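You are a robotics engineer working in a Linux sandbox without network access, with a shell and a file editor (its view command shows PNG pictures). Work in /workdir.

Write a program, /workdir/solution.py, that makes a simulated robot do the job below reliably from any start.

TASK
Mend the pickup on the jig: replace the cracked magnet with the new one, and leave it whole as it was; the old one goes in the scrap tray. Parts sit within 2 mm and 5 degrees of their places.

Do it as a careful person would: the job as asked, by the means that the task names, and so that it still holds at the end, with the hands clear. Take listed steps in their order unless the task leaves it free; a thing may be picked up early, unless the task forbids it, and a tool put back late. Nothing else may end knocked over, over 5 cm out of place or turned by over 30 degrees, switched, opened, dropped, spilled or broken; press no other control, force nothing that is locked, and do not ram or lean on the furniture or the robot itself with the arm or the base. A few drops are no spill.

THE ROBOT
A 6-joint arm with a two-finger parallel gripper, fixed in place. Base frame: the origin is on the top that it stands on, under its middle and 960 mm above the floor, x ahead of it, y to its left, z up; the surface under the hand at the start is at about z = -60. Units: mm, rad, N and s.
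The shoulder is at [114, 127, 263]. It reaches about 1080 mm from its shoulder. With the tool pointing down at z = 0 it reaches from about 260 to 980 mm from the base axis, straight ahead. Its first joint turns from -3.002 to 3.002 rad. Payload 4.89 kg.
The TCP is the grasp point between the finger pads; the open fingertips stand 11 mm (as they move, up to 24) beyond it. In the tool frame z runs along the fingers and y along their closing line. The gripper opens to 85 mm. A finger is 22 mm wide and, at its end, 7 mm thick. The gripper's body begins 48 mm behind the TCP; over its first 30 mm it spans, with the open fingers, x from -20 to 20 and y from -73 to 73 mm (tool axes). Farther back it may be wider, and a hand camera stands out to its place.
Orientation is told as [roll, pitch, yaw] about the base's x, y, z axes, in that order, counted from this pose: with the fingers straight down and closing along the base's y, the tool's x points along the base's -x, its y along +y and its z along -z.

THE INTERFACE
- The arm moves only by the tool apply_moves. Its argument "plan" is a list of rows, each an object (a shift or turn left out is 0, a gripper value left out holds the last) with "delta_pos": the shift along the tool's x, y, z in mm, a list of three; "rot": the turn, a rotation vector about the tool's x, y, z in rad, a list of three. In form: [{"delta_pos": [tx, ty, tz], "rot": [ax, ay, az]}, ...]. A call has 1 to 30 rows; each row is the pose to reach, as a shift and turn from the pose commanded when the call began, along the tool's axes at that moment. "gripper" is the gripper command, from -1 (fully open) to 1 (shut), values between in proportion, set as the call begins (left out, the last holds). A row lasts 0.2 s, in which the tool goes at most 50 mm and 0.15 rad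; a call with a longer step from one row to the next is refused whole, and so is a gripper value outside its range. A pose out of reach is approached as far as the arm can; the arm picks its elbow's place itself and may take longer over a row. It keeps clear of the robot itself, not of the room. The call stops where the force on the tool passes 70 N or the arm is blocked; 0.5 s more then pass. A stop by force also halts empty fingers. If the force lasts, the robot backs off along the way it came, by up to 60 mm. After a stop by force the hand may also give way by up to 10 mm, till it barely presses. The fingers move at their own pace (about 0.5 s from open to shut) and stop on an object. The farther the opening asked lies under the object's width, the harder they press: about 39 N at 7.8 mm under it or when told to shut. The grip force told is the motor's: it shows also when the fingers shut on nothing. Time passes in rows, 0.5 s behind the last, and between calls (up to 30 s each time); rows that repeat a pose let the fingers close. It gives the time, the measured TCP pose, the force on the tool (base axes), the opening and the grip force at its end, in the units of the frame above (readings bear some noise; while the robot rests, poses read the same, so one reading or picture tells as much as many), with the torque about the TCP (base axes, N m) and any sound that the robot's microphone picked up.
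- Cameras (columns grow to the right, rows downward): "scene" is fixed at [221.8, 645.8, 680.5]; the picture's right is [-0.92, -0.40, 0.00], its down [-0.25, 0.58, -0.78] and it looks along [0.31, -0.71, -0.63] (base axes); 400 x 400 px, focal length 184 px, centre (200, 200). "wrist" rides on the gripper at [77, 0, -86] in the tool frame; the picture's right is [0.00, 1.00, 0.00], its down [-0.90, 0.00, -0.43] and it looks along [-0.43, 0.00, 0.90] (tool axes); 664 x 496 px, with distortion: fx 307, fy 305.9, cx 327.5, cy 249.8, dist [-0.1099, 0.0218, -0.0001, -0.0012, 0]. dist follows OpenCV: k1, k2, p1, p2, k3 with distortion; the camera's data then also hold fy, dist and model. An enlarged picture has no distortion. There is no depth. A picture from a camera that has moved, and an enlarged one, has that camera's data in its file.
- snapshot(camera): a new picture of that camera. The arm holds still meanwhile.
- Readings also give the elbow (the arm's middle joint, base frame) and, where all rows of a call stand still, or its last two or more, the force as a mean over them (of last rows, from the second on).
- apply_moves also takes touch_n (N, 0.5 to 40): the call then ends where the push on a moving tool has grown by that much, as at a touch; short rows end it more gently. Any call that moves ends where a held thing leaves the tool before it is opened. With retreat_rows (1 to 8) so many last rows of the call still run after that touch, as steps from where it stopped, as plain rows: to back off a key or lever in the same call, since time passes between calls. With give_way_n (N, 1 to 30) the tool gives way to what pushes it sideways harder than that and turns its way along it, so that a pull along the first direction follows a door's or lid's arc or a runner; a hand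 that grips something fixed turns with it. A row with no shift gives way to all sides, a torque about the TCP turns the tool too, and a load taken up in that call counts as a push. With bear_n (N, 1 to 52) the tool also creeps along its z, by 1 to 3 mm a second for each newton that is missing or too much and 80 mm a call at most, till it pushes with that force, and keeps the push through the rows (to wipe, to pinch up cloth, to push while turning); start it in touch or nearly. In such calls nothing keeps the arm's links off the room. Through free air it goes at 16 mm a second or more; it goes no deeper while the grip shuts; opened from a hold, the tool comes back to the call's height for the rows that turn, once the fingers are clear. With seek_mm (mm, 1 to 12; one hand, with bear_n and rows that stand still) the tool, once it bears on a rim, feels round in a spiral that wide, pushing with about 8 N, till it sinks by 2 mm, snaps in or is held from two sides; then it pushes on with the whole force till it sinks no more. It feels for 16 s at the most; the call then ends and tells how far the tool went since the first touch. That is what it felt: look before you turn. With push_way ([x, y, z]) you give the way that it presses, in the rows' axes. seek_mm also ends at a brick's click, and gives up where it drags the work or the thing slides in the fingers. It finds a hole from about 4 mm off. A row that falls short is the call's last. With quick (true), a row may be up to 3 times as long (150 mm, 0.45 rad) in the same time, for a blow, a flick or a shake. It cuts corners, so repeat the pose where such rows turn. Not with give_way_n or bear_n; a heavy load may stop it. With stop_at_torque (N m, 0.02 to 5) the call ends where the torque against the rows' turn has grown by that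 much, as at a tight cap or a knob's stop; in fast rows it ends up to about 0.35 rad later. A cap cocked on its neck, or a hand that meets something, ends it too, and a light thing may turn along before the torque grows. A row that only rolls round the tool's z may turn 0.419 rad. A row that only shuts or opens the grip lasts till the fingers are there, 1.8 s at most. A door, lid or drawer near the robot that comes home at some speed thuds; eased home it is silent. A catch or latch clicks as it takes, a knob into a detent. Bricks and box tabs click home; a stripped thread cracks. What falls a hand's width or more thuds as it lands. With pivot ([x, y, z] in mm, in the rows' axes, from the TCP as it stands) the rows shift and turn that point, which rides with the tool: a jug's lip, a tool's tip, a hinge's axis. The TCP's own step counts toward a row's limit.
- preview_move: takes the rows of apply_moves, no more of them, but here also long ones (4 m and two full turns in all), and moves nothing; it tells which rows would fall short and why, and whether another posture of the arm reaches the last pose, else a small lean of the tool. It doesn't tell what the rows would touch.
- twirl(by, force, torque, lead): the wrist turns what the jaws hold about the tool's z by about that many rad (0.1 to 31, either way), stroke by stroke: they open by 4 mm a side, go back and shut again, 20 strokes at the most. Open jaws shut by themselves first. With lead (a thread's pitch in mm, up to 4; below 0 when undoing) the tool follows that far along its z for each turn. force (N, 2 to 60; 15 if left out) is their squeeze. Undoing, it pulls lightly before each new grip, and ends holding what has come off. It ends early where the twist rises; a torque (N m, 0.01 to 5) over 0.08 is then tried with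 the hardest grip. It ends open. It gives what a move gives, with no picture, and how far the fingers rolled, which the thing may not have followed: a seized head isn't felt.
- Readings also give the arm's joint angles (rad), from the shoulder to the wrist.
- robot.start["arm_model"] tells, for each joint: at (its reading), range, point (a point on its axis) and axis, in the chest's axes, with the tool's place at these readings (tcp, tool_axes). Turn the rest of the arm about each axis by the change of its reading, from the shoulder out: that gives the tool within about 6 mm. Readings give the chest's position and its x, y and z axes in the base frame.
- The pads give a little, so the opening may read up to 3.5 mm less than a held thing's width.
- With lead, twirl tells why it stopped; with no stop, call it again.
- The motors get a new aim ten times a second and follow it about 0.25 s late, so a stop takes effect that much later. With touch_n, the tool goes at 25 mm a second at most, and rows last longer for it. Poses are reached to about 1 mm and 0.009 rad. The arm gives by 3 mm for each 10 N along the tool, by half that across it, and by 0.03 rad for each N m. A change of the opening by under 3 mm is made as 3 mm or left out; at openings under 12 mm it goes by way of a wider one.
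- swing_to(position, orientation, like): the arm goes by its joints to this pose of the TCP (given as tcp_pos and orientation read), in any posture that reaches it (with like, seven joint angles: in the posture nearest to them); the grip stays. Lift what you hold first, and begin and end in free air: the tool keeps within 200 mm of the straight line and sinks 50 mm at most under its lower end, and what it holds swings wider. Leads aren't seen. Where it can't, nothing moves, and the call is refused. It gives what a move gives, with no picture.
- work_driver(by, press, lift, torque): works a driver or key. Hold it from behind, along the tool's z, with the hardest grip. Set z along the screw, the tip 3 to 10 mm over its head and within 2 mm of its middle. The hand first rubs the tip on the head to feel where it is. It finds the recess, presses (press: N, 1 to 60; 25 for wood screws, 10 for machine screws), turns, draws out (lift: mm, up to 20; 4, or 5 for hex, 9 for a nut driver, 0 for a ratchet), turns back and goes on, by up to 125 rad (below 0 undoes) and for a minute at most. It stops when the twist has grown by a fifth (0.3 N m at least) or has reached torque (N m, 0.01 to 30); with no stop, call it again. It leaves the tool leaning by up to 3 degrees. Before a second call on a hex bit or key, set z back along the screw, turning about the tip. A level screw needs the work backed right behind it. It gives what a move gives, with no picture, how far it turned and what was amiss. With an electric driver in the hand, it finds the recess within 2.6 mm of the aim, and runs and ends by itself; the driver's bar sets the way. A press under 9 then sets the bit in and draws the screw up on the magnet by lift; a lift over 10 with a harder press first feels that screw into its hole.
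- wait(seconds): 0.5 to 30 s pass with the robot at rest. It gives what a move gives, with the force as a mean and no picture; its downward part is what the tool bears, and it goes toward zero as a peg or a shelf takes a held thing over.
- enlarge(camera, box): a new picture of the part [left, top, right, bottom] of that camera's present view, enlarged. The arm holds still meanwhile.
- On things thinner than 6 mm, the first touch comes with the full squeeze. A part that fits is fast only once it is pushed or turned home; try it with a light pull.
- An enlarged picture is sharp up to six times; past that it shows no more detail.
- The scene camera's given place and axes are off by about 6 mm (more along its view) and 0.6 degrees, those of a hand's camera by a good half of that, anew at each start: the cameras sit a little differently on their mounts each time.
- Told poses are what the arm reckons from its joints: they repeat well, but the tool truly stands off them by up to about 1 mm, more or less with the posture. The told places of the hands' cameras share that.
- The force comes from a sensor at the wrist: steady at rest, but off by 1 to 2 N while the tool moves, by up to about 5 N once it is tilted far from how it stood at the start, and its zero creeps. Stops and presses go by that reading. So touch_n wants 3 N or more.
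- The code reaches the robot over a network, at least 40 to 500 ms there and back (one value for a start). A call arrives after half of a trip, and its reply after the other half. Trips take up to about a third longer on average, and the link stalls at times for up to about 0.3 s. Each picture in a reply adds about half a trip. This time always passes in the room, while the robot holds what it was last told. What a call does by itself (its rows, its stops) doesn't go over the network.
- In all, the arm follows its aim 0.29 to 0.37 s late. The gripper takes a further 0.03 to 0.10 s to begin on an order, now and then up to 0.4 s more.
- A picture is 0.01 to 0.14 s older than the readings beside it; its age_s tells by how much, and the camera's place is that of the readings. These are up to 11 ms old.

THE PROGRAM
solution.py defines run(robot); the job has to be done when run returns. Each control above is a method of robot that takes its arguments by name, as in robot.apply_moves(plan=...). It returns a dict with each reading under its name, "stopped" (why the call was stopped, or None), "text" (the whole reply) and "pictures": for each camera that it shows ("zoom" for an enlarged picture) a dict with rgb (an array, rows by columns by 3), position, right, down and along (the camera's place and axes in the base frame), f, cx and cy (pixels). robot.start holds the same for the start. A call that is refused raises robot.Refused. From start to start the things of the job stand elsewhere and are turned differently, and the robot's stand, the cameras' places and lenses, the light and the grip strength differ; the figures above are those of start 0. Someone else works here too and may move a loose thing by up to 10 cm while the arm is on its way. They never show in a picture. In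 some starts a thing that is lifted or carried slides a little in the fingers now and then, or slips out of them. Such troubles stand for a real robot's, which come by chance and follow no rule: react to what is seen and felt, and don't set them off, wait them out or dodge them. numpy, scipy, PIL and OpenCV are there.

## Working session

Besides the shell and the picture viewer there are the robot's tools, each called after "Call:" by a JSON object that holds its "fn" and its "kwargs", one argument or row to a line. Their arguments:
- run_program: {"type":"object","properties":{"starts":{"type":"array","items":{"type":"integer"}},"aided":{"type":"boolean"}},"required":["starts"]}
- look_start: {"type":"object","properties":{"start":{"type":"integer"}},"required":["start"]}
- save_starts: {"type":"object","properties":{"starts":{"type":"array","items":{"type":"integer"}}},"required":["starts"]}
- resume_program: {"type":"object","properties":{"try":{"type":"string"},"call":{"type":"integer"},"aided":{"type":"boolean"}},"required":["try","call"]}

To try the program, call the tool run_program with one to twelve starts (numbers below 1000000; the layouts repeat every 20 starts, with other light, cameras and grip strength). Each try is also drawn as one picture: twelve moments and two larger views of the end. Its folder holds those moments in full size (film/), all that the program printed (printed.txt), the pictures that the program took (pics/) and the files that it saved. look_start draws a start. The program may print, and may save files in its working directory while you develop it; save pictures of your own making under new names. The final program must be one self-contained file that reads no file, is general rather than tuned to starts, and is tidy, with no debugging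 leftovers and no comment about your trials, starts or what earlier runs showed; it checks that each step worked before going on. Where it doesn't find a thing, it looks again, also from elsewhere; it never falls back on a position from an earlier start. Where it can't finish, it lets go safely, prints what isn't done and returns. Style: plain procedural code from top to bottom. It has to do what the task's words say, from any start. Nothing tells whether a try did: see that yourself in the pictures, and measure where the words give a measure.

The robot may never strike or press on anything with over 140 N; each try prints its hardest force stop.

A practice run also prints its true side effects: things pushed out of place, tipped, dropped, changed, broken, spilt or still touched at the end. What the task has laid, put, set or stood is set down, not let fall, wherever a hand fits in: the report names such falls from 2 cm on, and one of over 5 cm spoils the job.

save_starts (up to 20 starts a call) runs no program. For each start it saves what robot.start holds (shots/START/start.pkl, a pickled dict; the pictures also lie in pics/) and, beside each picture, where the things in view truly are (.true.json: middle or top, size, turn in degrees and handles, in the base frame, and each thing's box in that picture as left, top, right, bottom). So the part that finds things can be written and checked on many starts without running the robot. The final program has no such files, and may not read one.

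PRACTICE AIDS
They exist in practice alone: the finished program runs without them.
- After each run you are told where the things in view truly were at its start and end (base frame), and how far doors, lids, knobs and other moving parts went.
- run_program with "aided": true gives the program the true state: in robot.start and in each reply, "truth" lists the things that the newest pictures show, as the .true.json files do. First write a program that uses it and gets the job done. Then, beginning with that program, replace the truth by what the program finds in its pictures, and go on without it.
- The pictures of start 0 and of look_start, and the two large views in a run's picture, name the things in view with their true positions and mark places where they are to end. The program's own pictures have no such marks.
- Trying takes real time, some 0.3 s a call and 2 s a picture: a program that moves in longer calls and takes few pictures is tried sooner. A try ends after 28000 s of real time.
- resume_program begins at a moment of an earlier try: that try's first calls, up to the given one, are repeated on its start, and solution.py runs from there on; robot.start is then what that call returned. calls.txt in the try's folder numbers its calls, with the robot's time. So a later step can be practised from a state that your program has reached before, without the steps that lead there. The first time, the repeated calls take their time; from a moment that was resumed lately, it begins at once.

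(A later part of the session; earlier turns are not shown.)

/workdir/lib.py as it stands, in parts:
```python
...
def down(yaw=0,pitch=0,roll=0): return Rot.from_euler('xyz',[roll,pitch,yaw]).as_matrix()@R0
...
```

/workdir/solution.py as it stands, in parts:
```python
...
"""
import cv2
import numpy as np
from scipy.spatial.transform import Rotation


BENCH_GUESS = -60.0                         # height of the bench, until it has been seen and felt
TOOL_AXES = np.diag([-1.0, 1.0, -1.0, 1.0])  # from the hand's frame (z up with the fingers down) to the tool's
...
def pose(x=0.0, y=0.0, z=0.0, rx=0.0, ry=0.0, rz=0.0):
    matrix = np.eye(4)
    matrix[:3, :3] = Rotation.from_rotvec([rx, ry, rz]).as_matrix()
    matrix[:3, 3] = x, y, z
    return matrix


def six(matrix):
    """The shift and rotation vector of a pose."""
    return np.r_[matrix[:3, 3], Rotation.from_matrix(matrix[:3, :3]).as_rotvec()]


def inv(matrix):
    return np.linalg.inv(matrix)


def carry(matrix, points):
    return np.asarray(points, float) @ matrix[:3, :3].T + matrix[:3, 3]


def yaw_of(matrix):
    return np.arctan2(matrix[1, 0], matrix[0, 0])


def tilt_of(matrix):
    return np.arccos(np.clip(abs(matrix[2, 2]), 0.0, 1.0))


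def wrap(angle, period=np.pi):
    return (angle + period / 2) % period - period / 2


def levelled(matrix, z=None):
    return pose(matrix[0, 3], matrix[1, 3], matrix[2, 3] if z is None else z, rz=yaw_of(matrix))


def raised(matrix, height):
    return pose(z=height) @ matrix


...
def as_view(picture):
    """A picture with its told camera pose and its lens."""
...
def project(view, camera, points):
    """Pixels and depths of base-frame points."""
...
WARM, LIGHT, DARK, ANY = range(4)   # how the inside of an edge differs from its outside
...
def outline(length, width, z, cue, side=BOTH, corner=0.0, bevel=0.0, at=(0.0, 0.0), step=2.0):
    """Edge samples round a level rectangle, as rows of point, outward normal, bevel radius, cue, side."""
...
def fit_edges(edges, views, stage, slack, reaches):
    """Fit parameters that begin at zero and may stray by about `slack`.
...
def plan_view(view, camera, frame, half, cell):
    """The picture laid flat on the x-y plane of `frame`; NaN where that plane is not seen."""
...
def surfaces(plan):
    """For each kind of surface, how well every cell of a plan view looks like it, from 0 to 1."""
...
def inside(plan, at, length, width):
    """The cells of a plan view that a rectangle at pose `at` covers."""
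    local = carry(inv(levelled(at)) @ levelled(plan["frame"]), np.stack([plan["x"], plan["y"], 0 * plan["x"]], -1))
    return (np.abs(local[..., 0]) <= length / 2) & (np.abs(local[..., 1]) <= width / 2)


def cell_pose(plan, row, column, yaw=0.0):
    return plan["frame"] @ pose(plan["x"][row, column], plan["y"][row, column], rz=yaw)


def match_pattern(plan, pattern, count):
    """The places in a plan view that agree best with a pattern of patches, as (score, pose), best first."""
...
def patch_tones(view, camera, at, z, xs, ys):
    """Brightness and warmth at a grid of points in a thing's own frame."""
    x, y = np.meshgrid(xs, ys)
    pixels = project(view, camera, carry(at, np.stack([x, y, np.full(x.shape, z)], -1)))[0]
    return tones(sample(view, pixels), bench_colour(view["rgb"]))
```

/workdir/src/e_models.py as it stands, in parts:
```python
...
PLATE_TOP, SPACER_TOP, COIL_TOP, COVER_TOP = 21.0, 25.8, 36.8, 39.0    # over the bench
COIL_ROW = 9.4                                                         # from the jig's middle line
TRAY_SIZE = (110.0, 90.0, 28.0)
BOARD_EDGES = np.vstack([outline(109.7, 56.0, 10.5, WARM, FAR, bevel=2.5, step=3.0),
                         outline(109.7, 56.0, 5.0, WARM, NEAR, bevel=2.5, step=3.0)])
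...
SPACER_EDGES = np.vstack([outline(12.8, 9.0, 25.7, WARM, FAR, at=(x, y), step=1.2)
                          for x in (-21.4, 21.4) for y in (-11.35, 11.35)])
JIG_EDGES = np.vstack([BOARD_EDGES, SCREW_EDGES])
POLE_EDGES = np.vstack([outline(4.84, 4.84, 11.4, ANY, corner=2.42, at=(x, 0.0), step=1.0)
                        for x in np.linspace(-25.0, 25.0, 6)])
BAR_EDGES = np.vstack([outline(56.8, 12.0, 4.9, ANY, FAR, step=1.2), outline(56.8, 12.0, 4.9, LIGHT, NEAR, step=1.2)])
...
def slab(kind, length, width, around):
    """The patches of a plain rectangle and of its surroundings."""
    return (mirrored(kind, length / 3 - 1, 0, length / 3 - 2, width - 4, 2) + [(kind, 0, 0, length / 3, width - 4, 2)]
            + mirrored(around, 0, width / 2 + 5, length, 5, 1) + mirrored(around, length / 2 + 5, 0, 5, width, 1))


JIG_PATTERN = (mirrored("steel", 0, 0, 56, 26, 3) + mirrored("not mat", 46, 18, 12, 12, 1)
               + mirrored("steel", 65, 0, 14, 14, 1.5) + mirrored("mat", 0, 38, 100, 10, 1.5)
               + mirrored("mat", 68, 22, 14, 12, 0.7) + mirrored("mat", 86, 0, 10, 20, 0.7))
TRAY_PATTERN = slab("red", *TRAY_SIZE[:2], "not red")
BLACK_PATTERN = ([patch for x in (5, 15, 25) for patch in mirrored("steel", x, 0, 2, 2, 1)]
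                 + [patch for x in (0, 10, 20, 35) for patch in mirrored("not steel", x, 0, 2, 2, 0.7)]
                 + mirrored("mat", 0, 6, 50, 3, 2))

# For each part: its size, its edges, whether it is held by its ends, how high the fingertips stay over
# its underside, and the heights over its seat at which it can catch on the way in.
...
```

```bash
cd /workdir; python3 - <<'E'
s=open('src/e_models.py').read()
s=s.replace('TRAY_PATTERN = slab("red", *TRAY_SIZE[:2], "not red")\n','')
a=s.index('# For each part: its size')
s=s[:a]+'''# For each part: its size; whether it is held by its ends; how high the fingertips stay over its underside;
# where it can catch on the way into its seat (height, steps along and across in which to feel for the way on);
# how high over its seat it may stop; the pattern that finds it and the edges that measure it.
COIL = {"size": (64.8, 17.7, 11.0), "by_ends": True, "tips": 2.0, "catches": ((4.7, 0.7, 0.7),), "home": 1.3}
MAGNET = {"size": (57.0, 12.0, 5.0), "by_ends": False, "tips": 0.8, "catches": ((4.8, 0.0, 0.4), (2.0, 0.5, 0.0)),
          "home": 1.0}
PARTS = {
    "cover": {"size": (70.0, 40.0, 18.0), "by_ends": False, "tips": 4.0, "catches": ((15.6, 0.7, 0.45),), "home": 3.0,
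              "pattern": slab("steel", 70, 40, "not steel"),
              "edges": outline(69.2, 39.2, 18.3, LIGHT, corner=4.5, step=1.5)},
    "cream coil": {**COIL, "pattern": slab("cream", 62, 18, "not cream"),
                   "edges": np.vstack([POLE_EDGES, outline(64.6, 17.7, 10.9, LIGHT, corner=8.85)])},
    "black coil": {**COIL, "pattern": BLACK_PATTERN, "edges": POLE_EDGES},
    "cracked magnet": {**MAGNET, "pattern": slab("rust", 57, 12, "not rust"),
                       "edges": outline(56.8, 12.0, 4.9, ANY, step=1.2)},
    "new magnet": {**MAGNET, "pattern": slab("steel", 57, 12, "not steel"), "edges": BAR_EDGES},
}

'''
open('src/e_models.py','w').write(s)
E
cat > src/b_const.py <<'E'
BENCH_GUESS = -60.0                          # height of the bench, until it has been felt
TOOL_AXES = np.diag([-1.0, 1.0, -1.0, 1.0])  # from the hand's frame (z up with the fingers down) to the tool's
FINGER_LINE = 0.14                           # the open fingers begin this far down the hand camera's view
WIDE_OPEN = 85.0
CLEAR_HEIGHT = 85.0                          # of the empty hand over the bench, on its way
CARRY_HEIGHT = 43.0                          # of a carried part's underside over the bench
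SIDEWAYS = -np.pi / 2                        # the hand's yaw in which the picture's long side lies along x


class Mishap(Exception):
    """A step went wrong; it may be tried again."""

E
cat > src/g_move.py <<'E'
# ---------------------------------------------------------------- moving the hand

def euler_pose(values):
    matrix = pose(*values[:3])
    matrix[:3, :3] = Rotation.from_euler("xyz", values[3:]).as_matrix()
    return matrix


def euler_values(matrix):
    return np.r_[matrix[:3, 3], Rotation.from_matrix(matrix[:3, :3]).as_euler("xyz")]


def note(job, reading):
    """Keep a reading, and notice when the part in the hand has gone."""
    job["hand"] = euler_pose(np.r_[reading["tcp_pos"], reading["orientation"]])
    job["width"] = reading["grip_width"]
    job["force"] = np.array(reading["force"], float)
    job["heard"] = " ".join(line for line in reading["text"].splitlines() if line.startswith("heard"))
    held = job["held"]
    if held and job["width"] < held["width"] - 4.0:
        job["held"] = None
        job["places"][held["name"]] = levelled(job["hand"] @ held["pose"], job["bench"])
        raise Mishap(f"the {held['name']} left the fingers")


def move(job, target, step=40.0, touch=None):
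    """Go straight to a pose in rows of `step` mm. With `touch` (N), stop at a touch and tell whether one came."""
    start = euler_values(job["hand"])
    change = euler_values(target) - start
    if np.linalg.norm(change[3:]) < 0.004:
        change[3:] = 0.0
    count = max(1, int(np.ceil(max(np.linalg.norm(change[:3]) / step, np.linalg.norm(change[3:]) / 0.12))))
    for first in range(0, count, 22):
        origin = TOOL_AXES @ inv(euler_pose(start + change * first / count))
        rows = [six(origin @ euler_pose(start + change * k / count) @ TOOL_AXES)
                for k in range(first + 1, min(first + 22, count) + 1)]
        plan = [{"delta_pos": row[:3].tolist(), "rot": row[3:].tolist()} for row in rows]
        reading = job["robot"].apply_moves(plan=plan, **({"touch_n": touch} if touch else {}))
        dbg("  move", np.round(euler_values(target), 2), "->", reading["tcp_pos"], reading["orientation"], reading["force"], reading["grip_width"], reading["stopped"] and reading["stopped"][:90], reading["time"])  # DBG
        note(job, reading)
        if reading["stopped"]:
            if touch:
                return True
            raise Mishap(f"the arm stopped short: {reading['stopped']}")
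    return False


def shift(job, height, step=40.0, touch=None):
    """Go straight up or down."""
    return move(job, raised(job["hand"], height), step, touch)


def settle(job, target, within=0.3):
    """Correct what a move has left over, by short moves."""
    for _ in range(3):
        left = six(inv(job["hand"]) @ target)
        if np.linalg.norm(left[:2]) < within and abs(left[2]) < 1.0 and np.linalg.norm(left[3:]) < 0.007:
            break
        move(job, target)


def travel(job, target):
    """Take the empty hand to a pose, up and over whatever stands on the bench."""
    height = max(job["bench"] + CLEAR_HEIGHT, min(target[2, 3], job["hand"][2, 3]))
    if job["hand"][2, 3] < height - 8.0:
        shift(job, height - job["hand"][2, 3])
    if target[2, 3] < height - 8.0:
        move(job, raised(target, height - target[2, 3]))
    move(job, target)


def set_opening(job, width):
    if abs(job["width"] - width) > 1.5:
        still = [{"delta_pos": [0.0, 0.0, 0.0], "rot": [0.0, 0.0, 0.0]}]
        note(job, job["robot"].apply_moves(plan=still, gripper=float(1 - 2 * width / WIDE_OPEN)))


def finger_reach(width):
    """How far the fingertips stand beyond the TCP at an opening."""
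    return np.interp(width, [0, 12, 18, 30, 42, 55, 70, 85], [24.0, 24.4, 24.2, 23.3, 22.2, 19.9, 16.2, 11.0])


def feel_down(job, expected, beyond):
    """Go down until something is touched, slowly near the expected height of the hand; tell how far over it."""
    if job["hand"][2, 3] < expected + 6.0 or not shift(job, expected + 5.0 - job["hand"][2, 3], 4.0, touch=4.0):
        if not shift(job, expected - beyond - job["hand"][2, 3], 1.0, touch=4.0):
            return None
    return job["hand"][2, 3] - expected


# ---------------------------------------------------------------- looking

def camera_of(job, view):
    return view["told"] @ job["mount"]


def viewpoint(job, point, yaw, distance, lean=0.325, aim=0.12):
    """The pose from which the camera sees a point `aim` rad above its axis, clear of the fingers.

    With the usual lean of the hand, the camera is then straight over the point.
    """
    hand = euler_pose([0.0, 0.0, 0.0, 0.0, lean, yaw])
    hand[:3, 3] = point - carry(hand @ job["camera"], distance * np.array([0.0, -np.sin(aim), np.cos(aim)]))
    return hand


def close_up(job, point, span):
    """An enlarged picture, about `span` mm wide, round a point."""
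    pixel, depth = project(job["lens"], job["hand"] @ job["camera"], np.asarray(point, float))
    size = np.array(job["lens"]["rgb"].shape[1::-1])
    half = np.clip(span / 2 * job["lens"]["f"][0] / depth, size[0] / 12, size[0] / 2 - 4) * size / size[0]
    middle = np.clip(pixel, half, size - half)
    reading = job["robot"].enlarge(camera="wrist", box=[int(v) for v in np.r_[middle - half, middle + half]])
    note(job, reading)
    return as_view(reading["pictures"]["zoom"])


def overview(job, x, y, height=370.0):
    """A wide picture from over a point of the bench."""
    x, y = np.array([x, y]) * np.clip(np.hypot(x, y), 380.0, 830.0) / np.hypot(x, y)
    set_opening(job, WIDE_OPEN)
    travel(job, viewpoint(job, np.array([x, y, job["bench"]]), SIDEWAYS, height, lean=0.15, aim=0.29))
    return as_view(job["robot"].snapshot(camera="wrist")["pictures"]["wrist"])


def overviews_round(job, place):
    """Wide pictures from over a place and then from round it, each with the point that it looks at."""
    for dx, dy in ((0, 0), (0, -130), (0, 110), (-170, -40), (170, -40)):
        x, y = place[0, 3] + dx, place[1, 3] + dy
        yield overview(job, x, y), x, y


def fit_pose(job, edges, views, guess, slack, reaches):
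    """The pose near `guess` at which a model fits some pictures, and the share of its edges found in the worst."""
    def stage(values, index):
        return camera_of(job, views[index]), guess @ pose(*values)

    values, shares = fit_edges(edges, views, stage, slack, reaches)
    return guess @ pose(*values), shares.min()

E
cat > src/h_find.py <<'E'
# ---------------------------------------------------------------- finding things

ON_THE_LEVEL = (5.0, 5.0, 1e-3, 1e-5, 1e-5, 0.1)    # slack of a pose whose height is known
ANY_WAY = (5.0, 5.0, 6.0, 0.15, 0.15, 0.1)
FROM_AFAR, FROM_NEAR = (5.0, 3.0, 2.0, 1.2, 0.8, 0.6), (2.0, 1.2, 0.8, 0.6)


def find_jig(job):
    """Sweep the arm's reach for the jig, and measure it from straight above."""
    shift(job, max(0.0, job["bench"] + 380.0 - job["hand"][2, 3]))
    for x, y in ((620, 130), (620, -100), (620, 360), (450, 130), (800, 130), (550, -300), (450, 550)):
        view = overview(job, x, y, 490.0)
        plan = plan_view(view, camera_of(job, view), pose(x, y, job["bench"] + 15.0), (450, 260), 2.5)
        for score, rough in match_pattern(plan, JIG_PATTERN, 2):
            if score < 0.72 or np.hypot(*rough[:2, 3]) > 950.0:
                continue
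            travel(job, viewpoint(job, rough[:3, 3], SIDEWAYS, 230.0))
            view = close_up(job, rough[:3, 3], 220.0)
            rough = match_pattern(plan_view(view, camera_of(job, view), levelled(rough), (110, 70), 1.0),
                                  JIG_PATTERN, 1)[0][1]
            jig, share = fit_pose(job, BOARD_EDGES, [view], levelled(rough, job["bench"]),
                                  (8.0, 8.0, 20.0, 1e-5, 1e-5, 0.1), (7.0,) + FROM_AFAR)
            dbg("jig", score, np.round(six(jig), 3), share)  # DBG
            if share > 0.6:
                job["jig"] = pose(*jig[:3, 3], rz=wrap(yaw_of(jig)))
                return
    raise Mishap("the jig is not in sight")


def calibrate(job):
    """Feel the height of the pickup, then find how the camera sits on its mount from views round the jig."""
    jig = job["jig"]
    top = jig @ pose(z=COVER_TOP + finger_reach(0.0))
    travel(job, raised(top, 40.0))
    set_opening(job, 0.0)
    over = feel_down(job, top[2, 3] + 3.0, 18.0)
    if over is None or over > 10.0:
        raise Mishap("the cover is not at the height at which it was seen")
    jig = raised(jig, over + 3.0)
    job["bench"] = jig[2, 3]
    shift(job, 50.0)
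    set_opening(job, WIDE_OPEN)
    middle, views = carry(jig, [0.0, 0.0, 12.0]), []
    for turn, lean in ((1.0, 0.0), (0.0, 0.325), (0.0, -0.1), (-1.0, 0.325), (-1.0, -0.15)):
        travel(job, viewpoint(job, middle, yaw_of(jig) + turn * np.pi / 2, 200.0, lean))
        views.append(close_up(job, middle, 170.0))

    def stage(values, index):
        return views[index]["told"] @ pose(*values[:6]), jig @ pose(values[6], values[7], rz=values[8])

    values, shares = fit_edges(JIG_EDGES, views, stage, (4, 4, 4, 0.008, 0.008, 0.008, 5, 5, 0.03),
                               (9.0, 7.0) + FROM_AFAR)
    dbg("calib", np.round(values, 4), np.round(six(stage(values, 0)[1]), 3), np.round(shares, 2))  # DBG
    if np.median(shares) < 0.55:
        raise Mishap("the views of the jig do not agree")
    job["mount"], job["jig"] = pose(*values[:6]), stage(values, 0)[1]


def find_tray(job):
    """The pose of the red scrap tray."""
    for view, x, y in overviews_round(job, job["places"].get("tray", job["jig"])):
        plan = plan_view(view, camera_of(job, view), pose(x, y, job["bench"] + 22.0), (380, 200), 2.0)
        red = cv2.morphologyEx((surfaces(plan)["red"] > 0.5).astype(np.uint8), cv2.MORPH_CLOSE, np.ones((3, 3)))
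        red = cv2.morphologyEx(red, cv2.MORPH_OPEN, np.ones((7, 7)))
        for contour in cv2.findContours(red, cv2.RETR_EXTERNAL, cv2.CHAIN_APPROX_SIMPLE)[0]:
            (column, row), sides, degrees = cv2.minAreaRect(contour)
            size = np.array(sorted(sides, reverse=True)) * plan["cell"]
            if np.abs(size - TRAY_SIZE[:2] - 2).max() < 13.0 and cv2.contourArea(contour) > 0.8 * np.prod(sides):
                yaw = wrap(np.radians(degrees + (90 if sides[0] < sides[1] else 0)))
                job["places"]["tray"] = levelled(cell_pose(plan, round(row), round(column), yaw), job["bench"])
                dbg("tray", np.round(six(job["places"]["tray"]), 2), size)  # DBG
                return job["places"]["tray"]
    raise Mishap("the scrap tray is not in sight")


def middle_of(name, at):
    return carry(at, [0.0, 0.0, PARTS[name]["size"][2]])


def grip_on(name, by_ends=None, along=0.0):
    """The hand's pose in a part's frame when it holds the part, and the width that it then holds."""
    part = PARTS[name]
    by_ends = part["by_ends"] if by_ends is None else by_ends
    width = part["size"][0 if by_ends else 1]
    return pose(along, 0.0, part["tips"] + finger_reach(width), rz=SIDEWAYS if by_ends else 0.0), width


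def turned_for_wrist(at, by_ends):
    """Of a part's two poses that look alike, the one that the wrist reaches more easily."""
    return at if abs(wrap(yaw_of(at) - (0.6 if by_ends else 0.0), 2 * np.pi)) <= np.pi / 2 else at @ pose(rz=np.pi)


def view_before_grip(job, name, at, height=55.0):
    """A picture from over the pose in which the hand would take a part."""
    set_opening(job, WIDE_OPEN)
    travel(job, raised(levelled(at) @ grip_on(name)[0], height))
    return close_up(job, middle_of(name, at), 125.0)


def measure_loose(job, name, rough):
    """Measure a part that lies near a rough pose, from above and from the side; None if it is not there."""
    part = PARTS[name]
    set_opening(job, WIDE_OPEN)
    travel(job, viewpoint(job, middle_of(name, rough), SIDEWAYS, 195.0))
    above = close_up(job, middle_of(name, rough), 150.0)
    plan = plan_view(above, camera_of(job, above), pose(*middle_of(name, rough)), (70, 70), 0.7)
    score, top = match_pattern(plan, part["pattern"], 1)[0]
    guess = turned_for_wrist(raised(top, -part["size"][2]), part["by_ends"])
    first, share = fit_pose(job, part["edges"], [above], guess, ANY_WAY, FROM_AFAR)
    dbg("loose", name, round(score, 2), np.round(six(first), 3), round(share, 2))  # DBG
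    if score < 0.7 or share < 0.5:
        return None
    side = view_before_grip(job, name, first)
    fits = [fit_pose(job, part["edges"], [above, side], levelled(first, first[2, 3] + rise), ANY_WAY, FROM_AFAR[1:])
            for rise in (0.0, -5.0, 5.0)]
    at, share = max(fits, key=lambda fit: fit[1])
    dbg("     ", np.round(six(at), 3), round(tilt_of(at), 3), round(share, 2))  # DBG
    if share < 0.5:
        return None
    if lies_flat(job, at):
        at = levelled(fit_pose(job, part["edges"], [side], levelled(at), ON_THE_LEVEL, FROM_NEAR)[0], job["bench"])
    job["places"][name], job["last view"] = at, above
    return at


def lies_flat(job, at):
    return abs(at[2, 3] - job["bench"]) < 1.8 and tilt_of(at) < 0.06


def find_loose(job, name):
    """Find a loose part: where it was last, else in wide pictures from round there."""
    last = job["places"].get(name)
    at = None if last is None else measure_loose(job, name, last)
    if at is not None:
        return at
    part, centre, tried = PARTS[name], job["jig"] if last is None else last, []
    for view, x, y in overviews_round(job, centre):
        plan = plan_view(view, camera_of(job, view), pose(x, y, job["bench"] + part["size"][2]), (300, 170), 1.25)
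        for score, top in match_pattern(plan, part["pattern"], 3):
            dbg("seek", name, round(score, 2), np.round(six(top), 2))  # DBG
            near = np.hypot(*(top - centre)[:2, 3]) < (330.0 if last is None else 220.0)
            if score > 0.85 and near and all(np.hypot(*(top - other)[:2, 3]) > 15.0 for other in tried):
                tried.append(top)
                at = measure_loose(job, name, raised(top, -part["size"][2]))
                if at is not None:
                    return at
    raise Mishap(f"the {name} is not in sight")


def hand_room(name):
    """Length and width of the bench that a part and the open fingers round it take up."""
    length, width = PARTS[name]["size"][:2]
    return (length + 32.0, 26.0) if PARTS[name]["by_ends"] else (length, width + 32.0)


def map_bench(job):
    """Map the bare mat round the jig, keeping away from the bench's edge and from tall things."""
    jig = job["jig"]
    view = overview(job, jig[0, 3], jig[1, 3] - 15.0, 400.0)
    plan = plan_view(view, camera_of(job, view), jig, (300, 200), 2.5)
    taken = cv2.morphologyEx((surfaces(plan)["mat"] < 0.5).astype(np.uint8), cv2.MORPH_CLOSE, np.ones((3, 3)))
    regions = cv2.connectedComponents(1 - taken, connectivity=4)[1]
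    near_jig = regions[inside(plan, jig, 200.0, 110.0) & (taken == 0)]
    if not len(near_jig):
        raise Mishap("no bare bench is in sight")
    mat = regions == np.bincount(near_jig).argmax()
    _, blobs, stats, _ = cv2.connectedComponentsWithStats((~mat & ~inside(plan, jig, 160.0, 70.0)).astype(np.uint8))
    bulky = (stats[blobs, cv2.CC_STAT_AREA] * plan["cell"] ** 2 > 6000.0) & (blobs > 0)
    job["map"] = {"plan": plan, "mat": mat & ~inside(plan, jig, 156.0, 62.0),
                  "from bulky": cv2.distanceTransform((~bulky).astype(np.uint8), cv2.DIST_L2, 3) * plan["cell"]}


def free_spot(job, name):
    """The pose nearest to the jig at which a part can be set down and taken again."""
    plan = job["map"]["plan"]
    free = job["map"]["mat"].copy()
    for other in PARTS:
        if other != name and other in job["places"]:
            free &= ~inside(plan, job["places"][other], *hand_room(other))
    for spot in job["bad spots"]:
        free &= ~inside(plan, spot, 60.0, 40.0)
    for margin, berth in ((10.0, 30.0), (7.0, 20.0), (4.0, 8.0)):
        cells = [int((side + 2 * margin) / plan["cell"]) | 1 for side in hand_room(name)]
        room = (free & (job["map"]["from bulky"] > berth)).astype(np.uint8)
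        fits = cv2.erode(room, np.ones(cells[::-1]), borderValue=0) > 0
        reach = np.linalg.norm(carry(plan["frame"], np.stack([plan["x"], plan["y"], 0 * plan["x"]], -1)), axis=-1)
        cost = np.where(fits & (reach > 330.0) & (reach < 900.0), np.hypot(plan["x"], plan["y"]), np.inf)
        if cost.min() < 260.0:
            return cell_pose(plan, *np.unravel_index(np.argmin(cost), cost.shape))
    raise Mishap(f"there is no room on the bench for the {name}")

E
cat > src/i_handle.py <<'E'
# ---------------------------------------------------------------- taking and setting down

def close_on(job, name, at, width):
    """Shut the fingers on a part at a known pose, and check that they hold it as they should."""
    set_opening(job, 0.0)
    if abs(job["width"] - width) > 2.5:
        set_opening(job, min(WIDE_OPEN, max(job["width"], width) + 10.0))
        raise Mishap(f"the fingers did not get hold of the {name}")
    job["held"] = {"name": name, "width": job["width"], "pose": inv(job["hand"]) @ at}


def take(job, name, at, on_floor=False):
    """Grip a level part in its middle. With `on_floor`, the fingertips first feel for what it lies on."""
    grip, width = grip_on(name)
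    hand = at @ grip
    opening = width + 11.0
    set_opening(job, opening)
    ready = raised(hand, PARTS[name]["size"][2] + 4.0)
    move(job, ready)
    settle(job, ready)
    if on_floor:
        over = feel_down(job, at[2, 3] + finger_reach(opening), 3.0)
        dbg("floor", over)  # DBG
        if over is None or abs(over) > 2.0:
            raise Mishap(f"the fingers do not get down beside the {name}")
        at, hand = raised(at, over), raised(hand, over)
        move(job, hand)
    elif move(job, hand, 2.0, touch=5.0):
        raise Mishap(f"the fingers do not get down beside the {name}")
    settle(job, hand)
    close_on(job, name, at, width)


def lift(job):
    """Draw the held part straight up to the height at which it is carried."""
    shift(job, 9.0, 1.5)
    held = job["held"]
    shift(job, max(0.0, job["bench"] + CARRY_HEIGHT - (job["hand"] @ held["pose"])[2, 3]), 8.0)
    job["places"].pop(held["name"], None)


def carry_over(job, place):
    """Carry the held part, level, to over a place; returns the hand's pose with the part at that place."""
    hand = place @ inv(job["held"]["pose"])
    move(job, raised(hand, job["bench"] + CARRY_HEIGHT - place[2, 3]), 20.0)
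    return hand


def release(job):
    """Open the fingers a little, and draw them up clear of the part."""
    held, job["held"] = job["held"], None
    job["places"][held["name"]] = levelled(job["hand"] @ held["pose"])
    set_opening(job, held["width"] + 9.0)
    shift(job, PARTS[held["name"]]["size"][2] + 8.0, 6.0)


def set_down(job, place):
    """Set the held part down at a place, by touch."""
    hand = carry_over(job, place)
    over = feel_down(job, hand[2, 3], 5.0)
    dbg("set down", job["held"]["name"], np.round(six(place), 2), over)  # DBG
    if over is None or over > 6.0:
        job["bad spots"].append(place)
        raise Mishap(f"the {job['held']['name']} does not come to rest where it should")
    release(job)


def park(job):
    """Set the held part down on a free spot of the bench."""
    name = job["held"]["name"]
    spot = free_spot(job, name)
    if abs(wrap(yaw_of(job["hand"] @ job["held"]["pose"]) - yaw_of(spot), 2 * np.pi)) > 2.3:
        spot = spot @ pose(rz=np.pi)
    set_down(job, spot)
    job["places"][name] = levelled(job["places"][name], job["bench"])


def grips_by_room(job, name, at):
    """The ways to take a loose part, as (clutter under the fingers, by its ends, shift along it), best first."""
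    length, width = PARTS[name]["size"][:2]
    view = job["last view"]
    plan = plan_view(view, camera_of(job, view), levelled(at, at[2, 3] + 2.0), (60, 50), 0.5)
    clutter = surfaces(plan)["not mat"]
    x, y = plan["x"], np.abs(plan["y"])
    ways = [(clutter[(np.abs(x) > length / 2 + 2) & (np.abs(x) < length / 2 + 14) & (y < 12)].mean(), True, 0.0)]
    if not PARTS[name]["by_ends"]:
        ways += [(clutter[(np.abs(x - along) < 12) & (y > width / 2 + 2) & (y < width / 2 + 14)].mean(), False, along)
                 for along in (0.0, -6.0, 6.0, -12.0, 12.0, -18.0, 18.0)]
    return sorted(ways, key=lambda way: way[0] + abs(way[2]) / 300 + 0.04 * (way[1] != PARTS[name]["by_ends"]))


def take_awkward(job, name, at, ways):
    """Grip a part that leans on something or lies close to it, wherever the fingers get down far enough."""
    part = PARTS[name]
    for _, by_ends, along in ways[:4]:
        at = turned_for_wrist(at, part["by_ends"])
        turned = turned_for_wrist(at, by_ends)
        grip, width = grip_on(name, by_ends, along)
        hand = turned @ grip
        ready = hand @ pose(z=part["size"][2] + 10.0)
        set_opening(job, width + 9.0)
        travel(job, raised(ready, 25.0))
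        move(job, ready, 5.0, touch=4.0)
        settle(job, ready)
        move(job, hand, 1.0, touch=3.5)
        short = (inv(hand) @ job["hand"])[2, 3]
        dbg("awkward", by_ends, along, short)  # DBG
        if short < 0.45 * (part["size"][2] - part["tips"]):
            move(job, job["hand"] @ pose(z=0.3))
            close_on(job, name, turned, width)
            return
        move(job, ready, 5.0)
    raise Mishap(f"the fingers find no room beside the {name}")


def lay_out(job, name):
    """Find a loose part and see to it that it lies flat on the bench with room for the fingers; returns its pose."""
    for _ in range(3):
        at = find_loose(job, name)
        ways = grips_by_room(job, name, at)
        dbg("ways", [(round(float(a), 2), b, c) for a, b, c in ways])  # DBG
        if lies_flat(job, at) and any(way[0] < 0.08 and way[1:] == (PARTS[name]["by_ends"], 0.0) for way in ways):
            return at
        take_awkward(job, name, at, ways)
        lift(job)
        park(job)
    raise Mishap(f"the {name} does not lie flat")


def fetch(job, name):
    """Take a loose part from the bench and lift it."""
    at = lay_out(job, name)
    take(job, name, at, on_floor=PARTS[name]["tips"] < 1.0)
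    measure_held(job)
    lift(job)


# ---------------------------------------------------------------- putting parts into the pickup

def measure_held(job):
    """Measure from a picture how the part sits in the fingers."""
    held = job["held"]
    name, part = held["name"], PARTS[held["name"]]
    guess = job["hand"] @ held["pose"]
    view = close_up(job, middle_of(name, guess), 100.0 if name != "new magnet" else 75.0)
    slack = (3.0, 3.0, 3.0, 0.1, 0.02, 0.1) if part["by_ends"] else (5.0, 1.0, 3.0, 0.01, 0.1, 0.02)
    at, share = fit_pose(job, part["edges"], [view], guess, slack, FROM_AFAR[1:])
    tight, tshare = fit_pose(job, part["edges"], [view], guess, np.array(slack) * [1, 1, 0.03, 0.03, 0.03, 1], FROM_AFAR[1:])  # DBG
    dbg("held", name, np.round(six(inv(guess) @ at), 3), round(share, 2), "tight", np.round(six(inv(guess) @ tight), 3), round(tshare, 2))  # DBG
    keep("held", job, view, name, guess)  # DBG
    return inv(job["hand"]) @ tight


def search_offsets(along, across):
    """Offsets round a first guess, the nearest first."""
    grid = {(i if along else 0, j if across else 0) for i in range(-3, 4) for j in range(-3, 4)}
    order = sorted(grid - {(0, 0)}, key=lambda cell: (cell[0] ** 2 + 1.1 * cell[1] ** 2, cell))
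    return [np.array([i * along, j * across]) for i, j in order[:14]]


def lower_into(job, seat):
    """Lower the held part into its seat in short steps; where it catches, feel round for the way on."""
    held = job["held"]
    part = PARTS[held["name"]]
    home = seat @ inv(held["pose"])
    move(job, raised(home, part["catches"][0][0] + 2.0), 3.0, touch=4.0)
    offset, untried = np.zeros(2), {}
    for _ in range(60):
        height = job["hand"][2, 3] - home[2, 3]
        settle(job, raised(seat @ pose(*offset) @ inv(held["pose"]), height), 0.15 if height > 2.0 else 0.4)
        touched = shift(job, -2.4, 0.8, touch=4.5)
        height = job["hand"][2, 3] - home[2, 3]
        dbg("lower", touched, round(height, 2), np.round(six(inv(seat) @ job["hand"] @ held["pose"]), 3))  # DBG
        if height < -3.0 or height > part["catches"][0][0] + 2.5:
            break
        if touched and height < part["home"]:
            return
        if touched:
            catch = min(part["catches"], key=lambda level: abs(level[0] - height))
            if catch not in untried:
                untried[catch] = [offset + step for step in search_offsets(*catch[1:])]
            if not untried[catch]:
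                break
            offset = untried[catch].pop(0)
            shift(job, max(catch[0] - height, 0.0) + 1.0)
    raise Mishap(f"the {held['name']} does not go into its seat")


def install(job, name):
    """Fetch a loose part and lower it into its seat; the fingers still hold it."""
    fetch(job, name)
    job["held"]["pose"] = measure_held(job)
    carry_over(job, job["seats"][name])
    measure_held(job)  # DBG
    lower_into(job, job["seats"][name])


def measure_seated(job, name, guess):
    """The pose of a part that sits in the pickup, seen from over its grip; None if it is not there."""
    view = view_before_grip(job, name, guess, 30.0)
    at, share = fit_pose(job, PARTS[name]["edges"], [view], guess, ON_THE_LEVEL, FROM_NEAR)
    free, fshare = fit_pose(job, PARTS[name]["edges"], [view], at, ANY_WAY, FROM_NEAR)  # DBG
    dbg("seated", name, np.round(six(inv(guess) @ at), 3), round(share, 2), "free", np.round(six(inv(guess) @ free), 3), round(fshare, 2))  # DBG
    keep("seated", job, view, name, guess)  # DBG
    return at if share > 0.5 else None

E
cat > src/j_steps.py <<'E'
# ---------------------------------------------------------------- the steps of the job

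def get_ready(job):
    """Find the jig, and make sure of the new magnet and the tray before anything is taken apart."""
    find_jig(job)
    calibrate(job)
    find_loose(job, "new magnet")
    find_tray(job)


def take_out(job, name, guess):
    """Lift a part out of the pickup and note its seat; one that has left it already is fetched from where it lies."""
    at = measure_seated(job, name, job["seats"].get(name, guess))
    if at is not None:
        job["seats"].setdefault(name, at)
        take(job, name, at, on_floor=PARTS[name]["tips"] < 1.0)
        measure_held(job)  # DBG
        lift(job)
    elif name in job["seats"]:
        fetch(job, name)
    else:
        raise Mishap(f"the {name} is not in the pickup")


def take_cover_off(job):
    map_bench(job)
    take_out(job, "cover", job["jig"] @ pose(z=PLATE_TOP))
    park(job)


def coil_seat(job, name):
    """Which of the two rows of pins a coil sits on, told by the brightness of the coils' tops."""
    if name in job["seats"]:
        return job["seats"][name]
    if "rows" not in job:
        rows = [job["jig"] @ pose(0.0, y, SPACER_TOP) for y in (-COIL_ROW, COIL_ROW)]
        view = view_before_grip(job, name, job["jig"] @ pose(z=SPACER_TOP), 30.0)
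        light = [np.nanmedian(patch_tones(view, camera_of(job, view), row, 11.0, np.arange(-20, 21), (-5, 5))[0])
                 for row in rows]
        job["rows"] = {"black coil": rows[np.argmin(light)], "cream coil": rows[np.argmax(light)]}
    return job["rows"][name]


def take_coil_off(job, name):
    map_bench(job)
    take_out(job, name, coil_seat(job, name))
    park(job)


def scrap_old_magnet(job):
    name = "cracked magnet"
    map_bench(job)
    tray = find_tray(job)
    take_out(job, name, job["jig"] @ pose(z=PLATE_TOP))
    set_down(job, tray @ pose(z=4.0))
    view = view_before_grip(job, name, job["places"][name])
    at, share = fit_pose(job, PARTS[name]["edges"], [view], job["places"][name], ON_THE_LEVEL, FROM_AFAR)
    offset = (inv(find_tray(job)) @ at)[:2, 3]
    dbg("in tray", offset, share)  # DBG
    if share < 0.5 or (np.abs(offset) > np.array(TRAY_SIZE[:2]) / 2 - 8.0).any():
        raise Mishap("the cracked magnet does not lie in the tray")


def put_magnet_in(job):
    name = "new magnet"
    map_bench(job)
    view = view_before_grip(job, name, job["jig"] @ pose(z=PLATE_TOP), 25.0)
    jig, share = fit_pose(job, SPACER_EDGES, [view], job["jig"], ON_THE_LEVEL, FROM_NEAR)
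    dbg("spacers", np.round(six(inv(job["jig"]) @ jig), 3), share)  # DBG
    keep("spacers", job, view, name, job["jig"])  # DBG
    if share < 0.5:
        raise Mishap("the spacers are not in sight")
    job["seats"][name] = jig @ pose(z=PLATE_TOP)
    install(job, name)
    release(job)
    measure_seated(job, name, job["seats"][name])


def put_coil_on(job, name):
    map_bench(job)
    install(job, name)
    release(job)
    measure_seated(job, name, job["seats"][name])


def put_cover_on(job):
    map_bench(job)
    install(job, "cover")
    pressed = 0.0
    while "snap" not in job["heard"] and job["force"][2] < 34.0 and pressed < 14.0:
        shift(job, -1.5, 0.75)
        pressed += 1.5
    dbg("press", pressed, job["heard"], job["force"])  # DBG
    shift(job, job["force"][2] * 0.3)
    release(job)
    measure_seated(job, "cover", job["seats"]["cover"])


def let_go(job):
    """After a mishap, set down whatever is still held and draw the hand up."""
    for _ in range(3):
        try:
            if job["held"]:
                lift(job)
                park(job)
            shift(job, max(0.0, job["bench"] + CLEAR_HEIGHT - job["hand"][2, 3]), 10.0)
            return
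        except Mishap as mishap:
            print(f"While letting go: {mishap}.")


def run(robot):
    job = {"robot": robot, "held": None, "bench": BENCH_GUESS, "mount": np.eye(4), "places": {}, "seats": {},
           "bad spots": [], "lens": as_view(robot.start["pictures"]["wrist"])}
    note(job, robot.start)
    job["camera"] = inv(job["hand"]) @ job["lens"]["told"]
    steps = [("find the pickup, the new magnet and the tray", get_ready, ()),
             ("take the cover off", take_cover_off, ()),
             ("take the cream coil off", take_coil_off, ("cream coil",)),
             ("take the black coil off", take_coil_off, ("black coil",)),
             ("put the cracked magnet in the scrap tray", scrap_old_magnet, ()),
             ("put the new magnet in", put_magnet_in, ()),
             ("put the black coil back", put_coil_on, ("black coil",)),
             ("put the cream coil back", put_coil_on, ("cream coil",)),
             ("click the cover on", put_cover_on, ())]
    for number, (label, step, arguments) in enumerate(steps):
        for _ in range(3):
            try:
                dbg("=====", label)  # DBG
                step(job, *arguments)
                break
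            except Mishap as mishap:
                print(f"Trying to {label}: {mishap}.")
                let_go(job)
        else:
            print("Not done: " + "; ".join(left[0] for left in steps[number:]) + ".")
            return
    shift(job, job["bench"] + 200.0 - job["hand"][2, 3])
    print("Done: the new magnet is in the closed pickup and the cracked one is in the scrap tray.")

E
cat > dbg_tail.py <<'E'


np.set_printoptions(suppress=True, linewidth=200)
KEPT = []


def dbg(*a):
    with open("log.txt", "a") as f:
        print(*a, file=f)


def keep(kind, job, view, name, guess):
    import pickle
    KEPT.append(kind)
    v = dict(view); v["rgb"] = np.clip(np.rint(view["rgb"]), 0, 255).astype(np.uint8)
    pickle.dump(dict(kind=kind, view=v, name=name, guess=guess, mount=job["mount"], hand=job["hand"], jig=job.get("jig"), bench=job["bench"]), open(f"k{len(KEPT):02d}_{kind}.pkl", "wb"))
E
cat > build.sh <<'E'
#!/bin/bash
# usage: build.sh [final]
cd /workdir; python3 - "$1" <<'P'
import sys,re,glob,ast
s='\n\n'.join(open(f).read() for f in sorted(glob.glob('src/*.py')))
if sys.argv[1]=='final': s=''.join(l for l in s.splitlines(True) if '# DBG' not in l)
s=re.sub(r'\n{4,}','\n\n\n',s).rstrip()+'\n'
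s=s.replace('"""\nimport cv2','"""\nimport cv2').replace('import Rotation\n\n\n','import Rotation\n\n')
if sys.argv[1]!='final': s+=open('dbg_tail.py').read()
ast.parse(s); open('solution.py','w').write(s)
P
E
./build.sh
```

```text
(no output)
```

Call:
{"fn": "run_program", "kwargs": {
  "starts": [0]
}}

```text
start 0: the program crashed; ended at 8 s after 5 calls; force stops 0; side effects: none; picture: runs/012_start0/film.png
truly, at the start (base frame, mm): new magnet middle [453.0, 242.0, -57.0], turned -118.0 degrees; pickup cover middle [555.0, 160.0, -30.0], turned 180.0 degrees; hum scrap top [334.0, 122.0, -56.0], turned -158.0 degrees; sponge middle [540.0, -100.0, -44.0]; maple offcut middle [360.0, -120.0, -50.0], turned 180.0 degrees; scrap tray middle [334.0, 122.0, -46.0], turned -158.0 degrees; pickup chart middle [655.0, 32.0, -32.0], turned 180.0 degrees; open tin of wax middle [480.0, -240.0, -52.0], turned 180.0 degrees; rewound cream pickup middle [701.0, -113.0, -51.0], turned 174.0 degrees; masking tape middle [360.0, -340.0, -47.0], turned 180.0 degrees; magnet rest middle [705.0, 200.0, -53.0], turned 180.0 degrees
truly, at the end (base frame, mm): new magnet middle [453.0, 242.0, -57.0], turned -118.0 degrees; pickup cover middle [555.0, 160.0, -30.0], turned 180.0 degrees; hum scrap top [334.0, 122.0, -56.0], turned -158.0 degrees; pickup chart middle [655.0, 32.0, -32.0], turned 180.0 degrees; magnet rest middle [705.0, 200.0, -53.0], turned 180.0 degrees; sponge middle [540.0, -100.0, -44.0]; scrap tray middle [334.0, 122.0, -46.0], turned -158.0 degrees; rewound cream pickup middle [701.0, -113.0, -51.0], turned 174.0 degrees; maple offcut middle [360.0, -120.0, -50.0], turned 180.0 degrees; open tin of wax middle [480.0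, -240.0, -52.0], turned 180.0 degrees; solder reel middle [810.0, -190.0, -45.0], turned 180.0 degrees
truly, parts that move: tone knob turns from 0 (shut) to 280 (open) degrees: 140 at the start, 140 to 140 on the way, 140 at the end
Traceback (most recent call last):
  File "solution.py", line 1000, in run
    step(job, *arguments)
    ~~~~^^^^^^^^^^^^^^^^^
  File "solution.py", line 875, in get_ready
    find_jig(job)
    ~~~~~~~~^^^^^
  File "solution.py", line 489, in find_jig
    view = close_up(job, rough[:3, 3], 220.0)
  File "solution.py", line 444, in close_up
    note(job, reading)
    ~~~~^^^^^^^^^^^^^^
  File "solution.py", line 345, in note
    job["hand"] = euler_pose(np.r_[reading["tcp_pos"], reading["orientation"]])
                                   ~~~~~~~^^^^^^^^^^^
KeyError: 'tcp_pos'
```

```bash
cd /workdir; d=$(ls -d runs/* | tail -1); ls $d; grep -v '^  move' $d/log.txt
```

```text
calls.txt
film
film.png
log.txt
pics
printed.txt
solution.py
===== find the pickup, the new magnet and the tray
```

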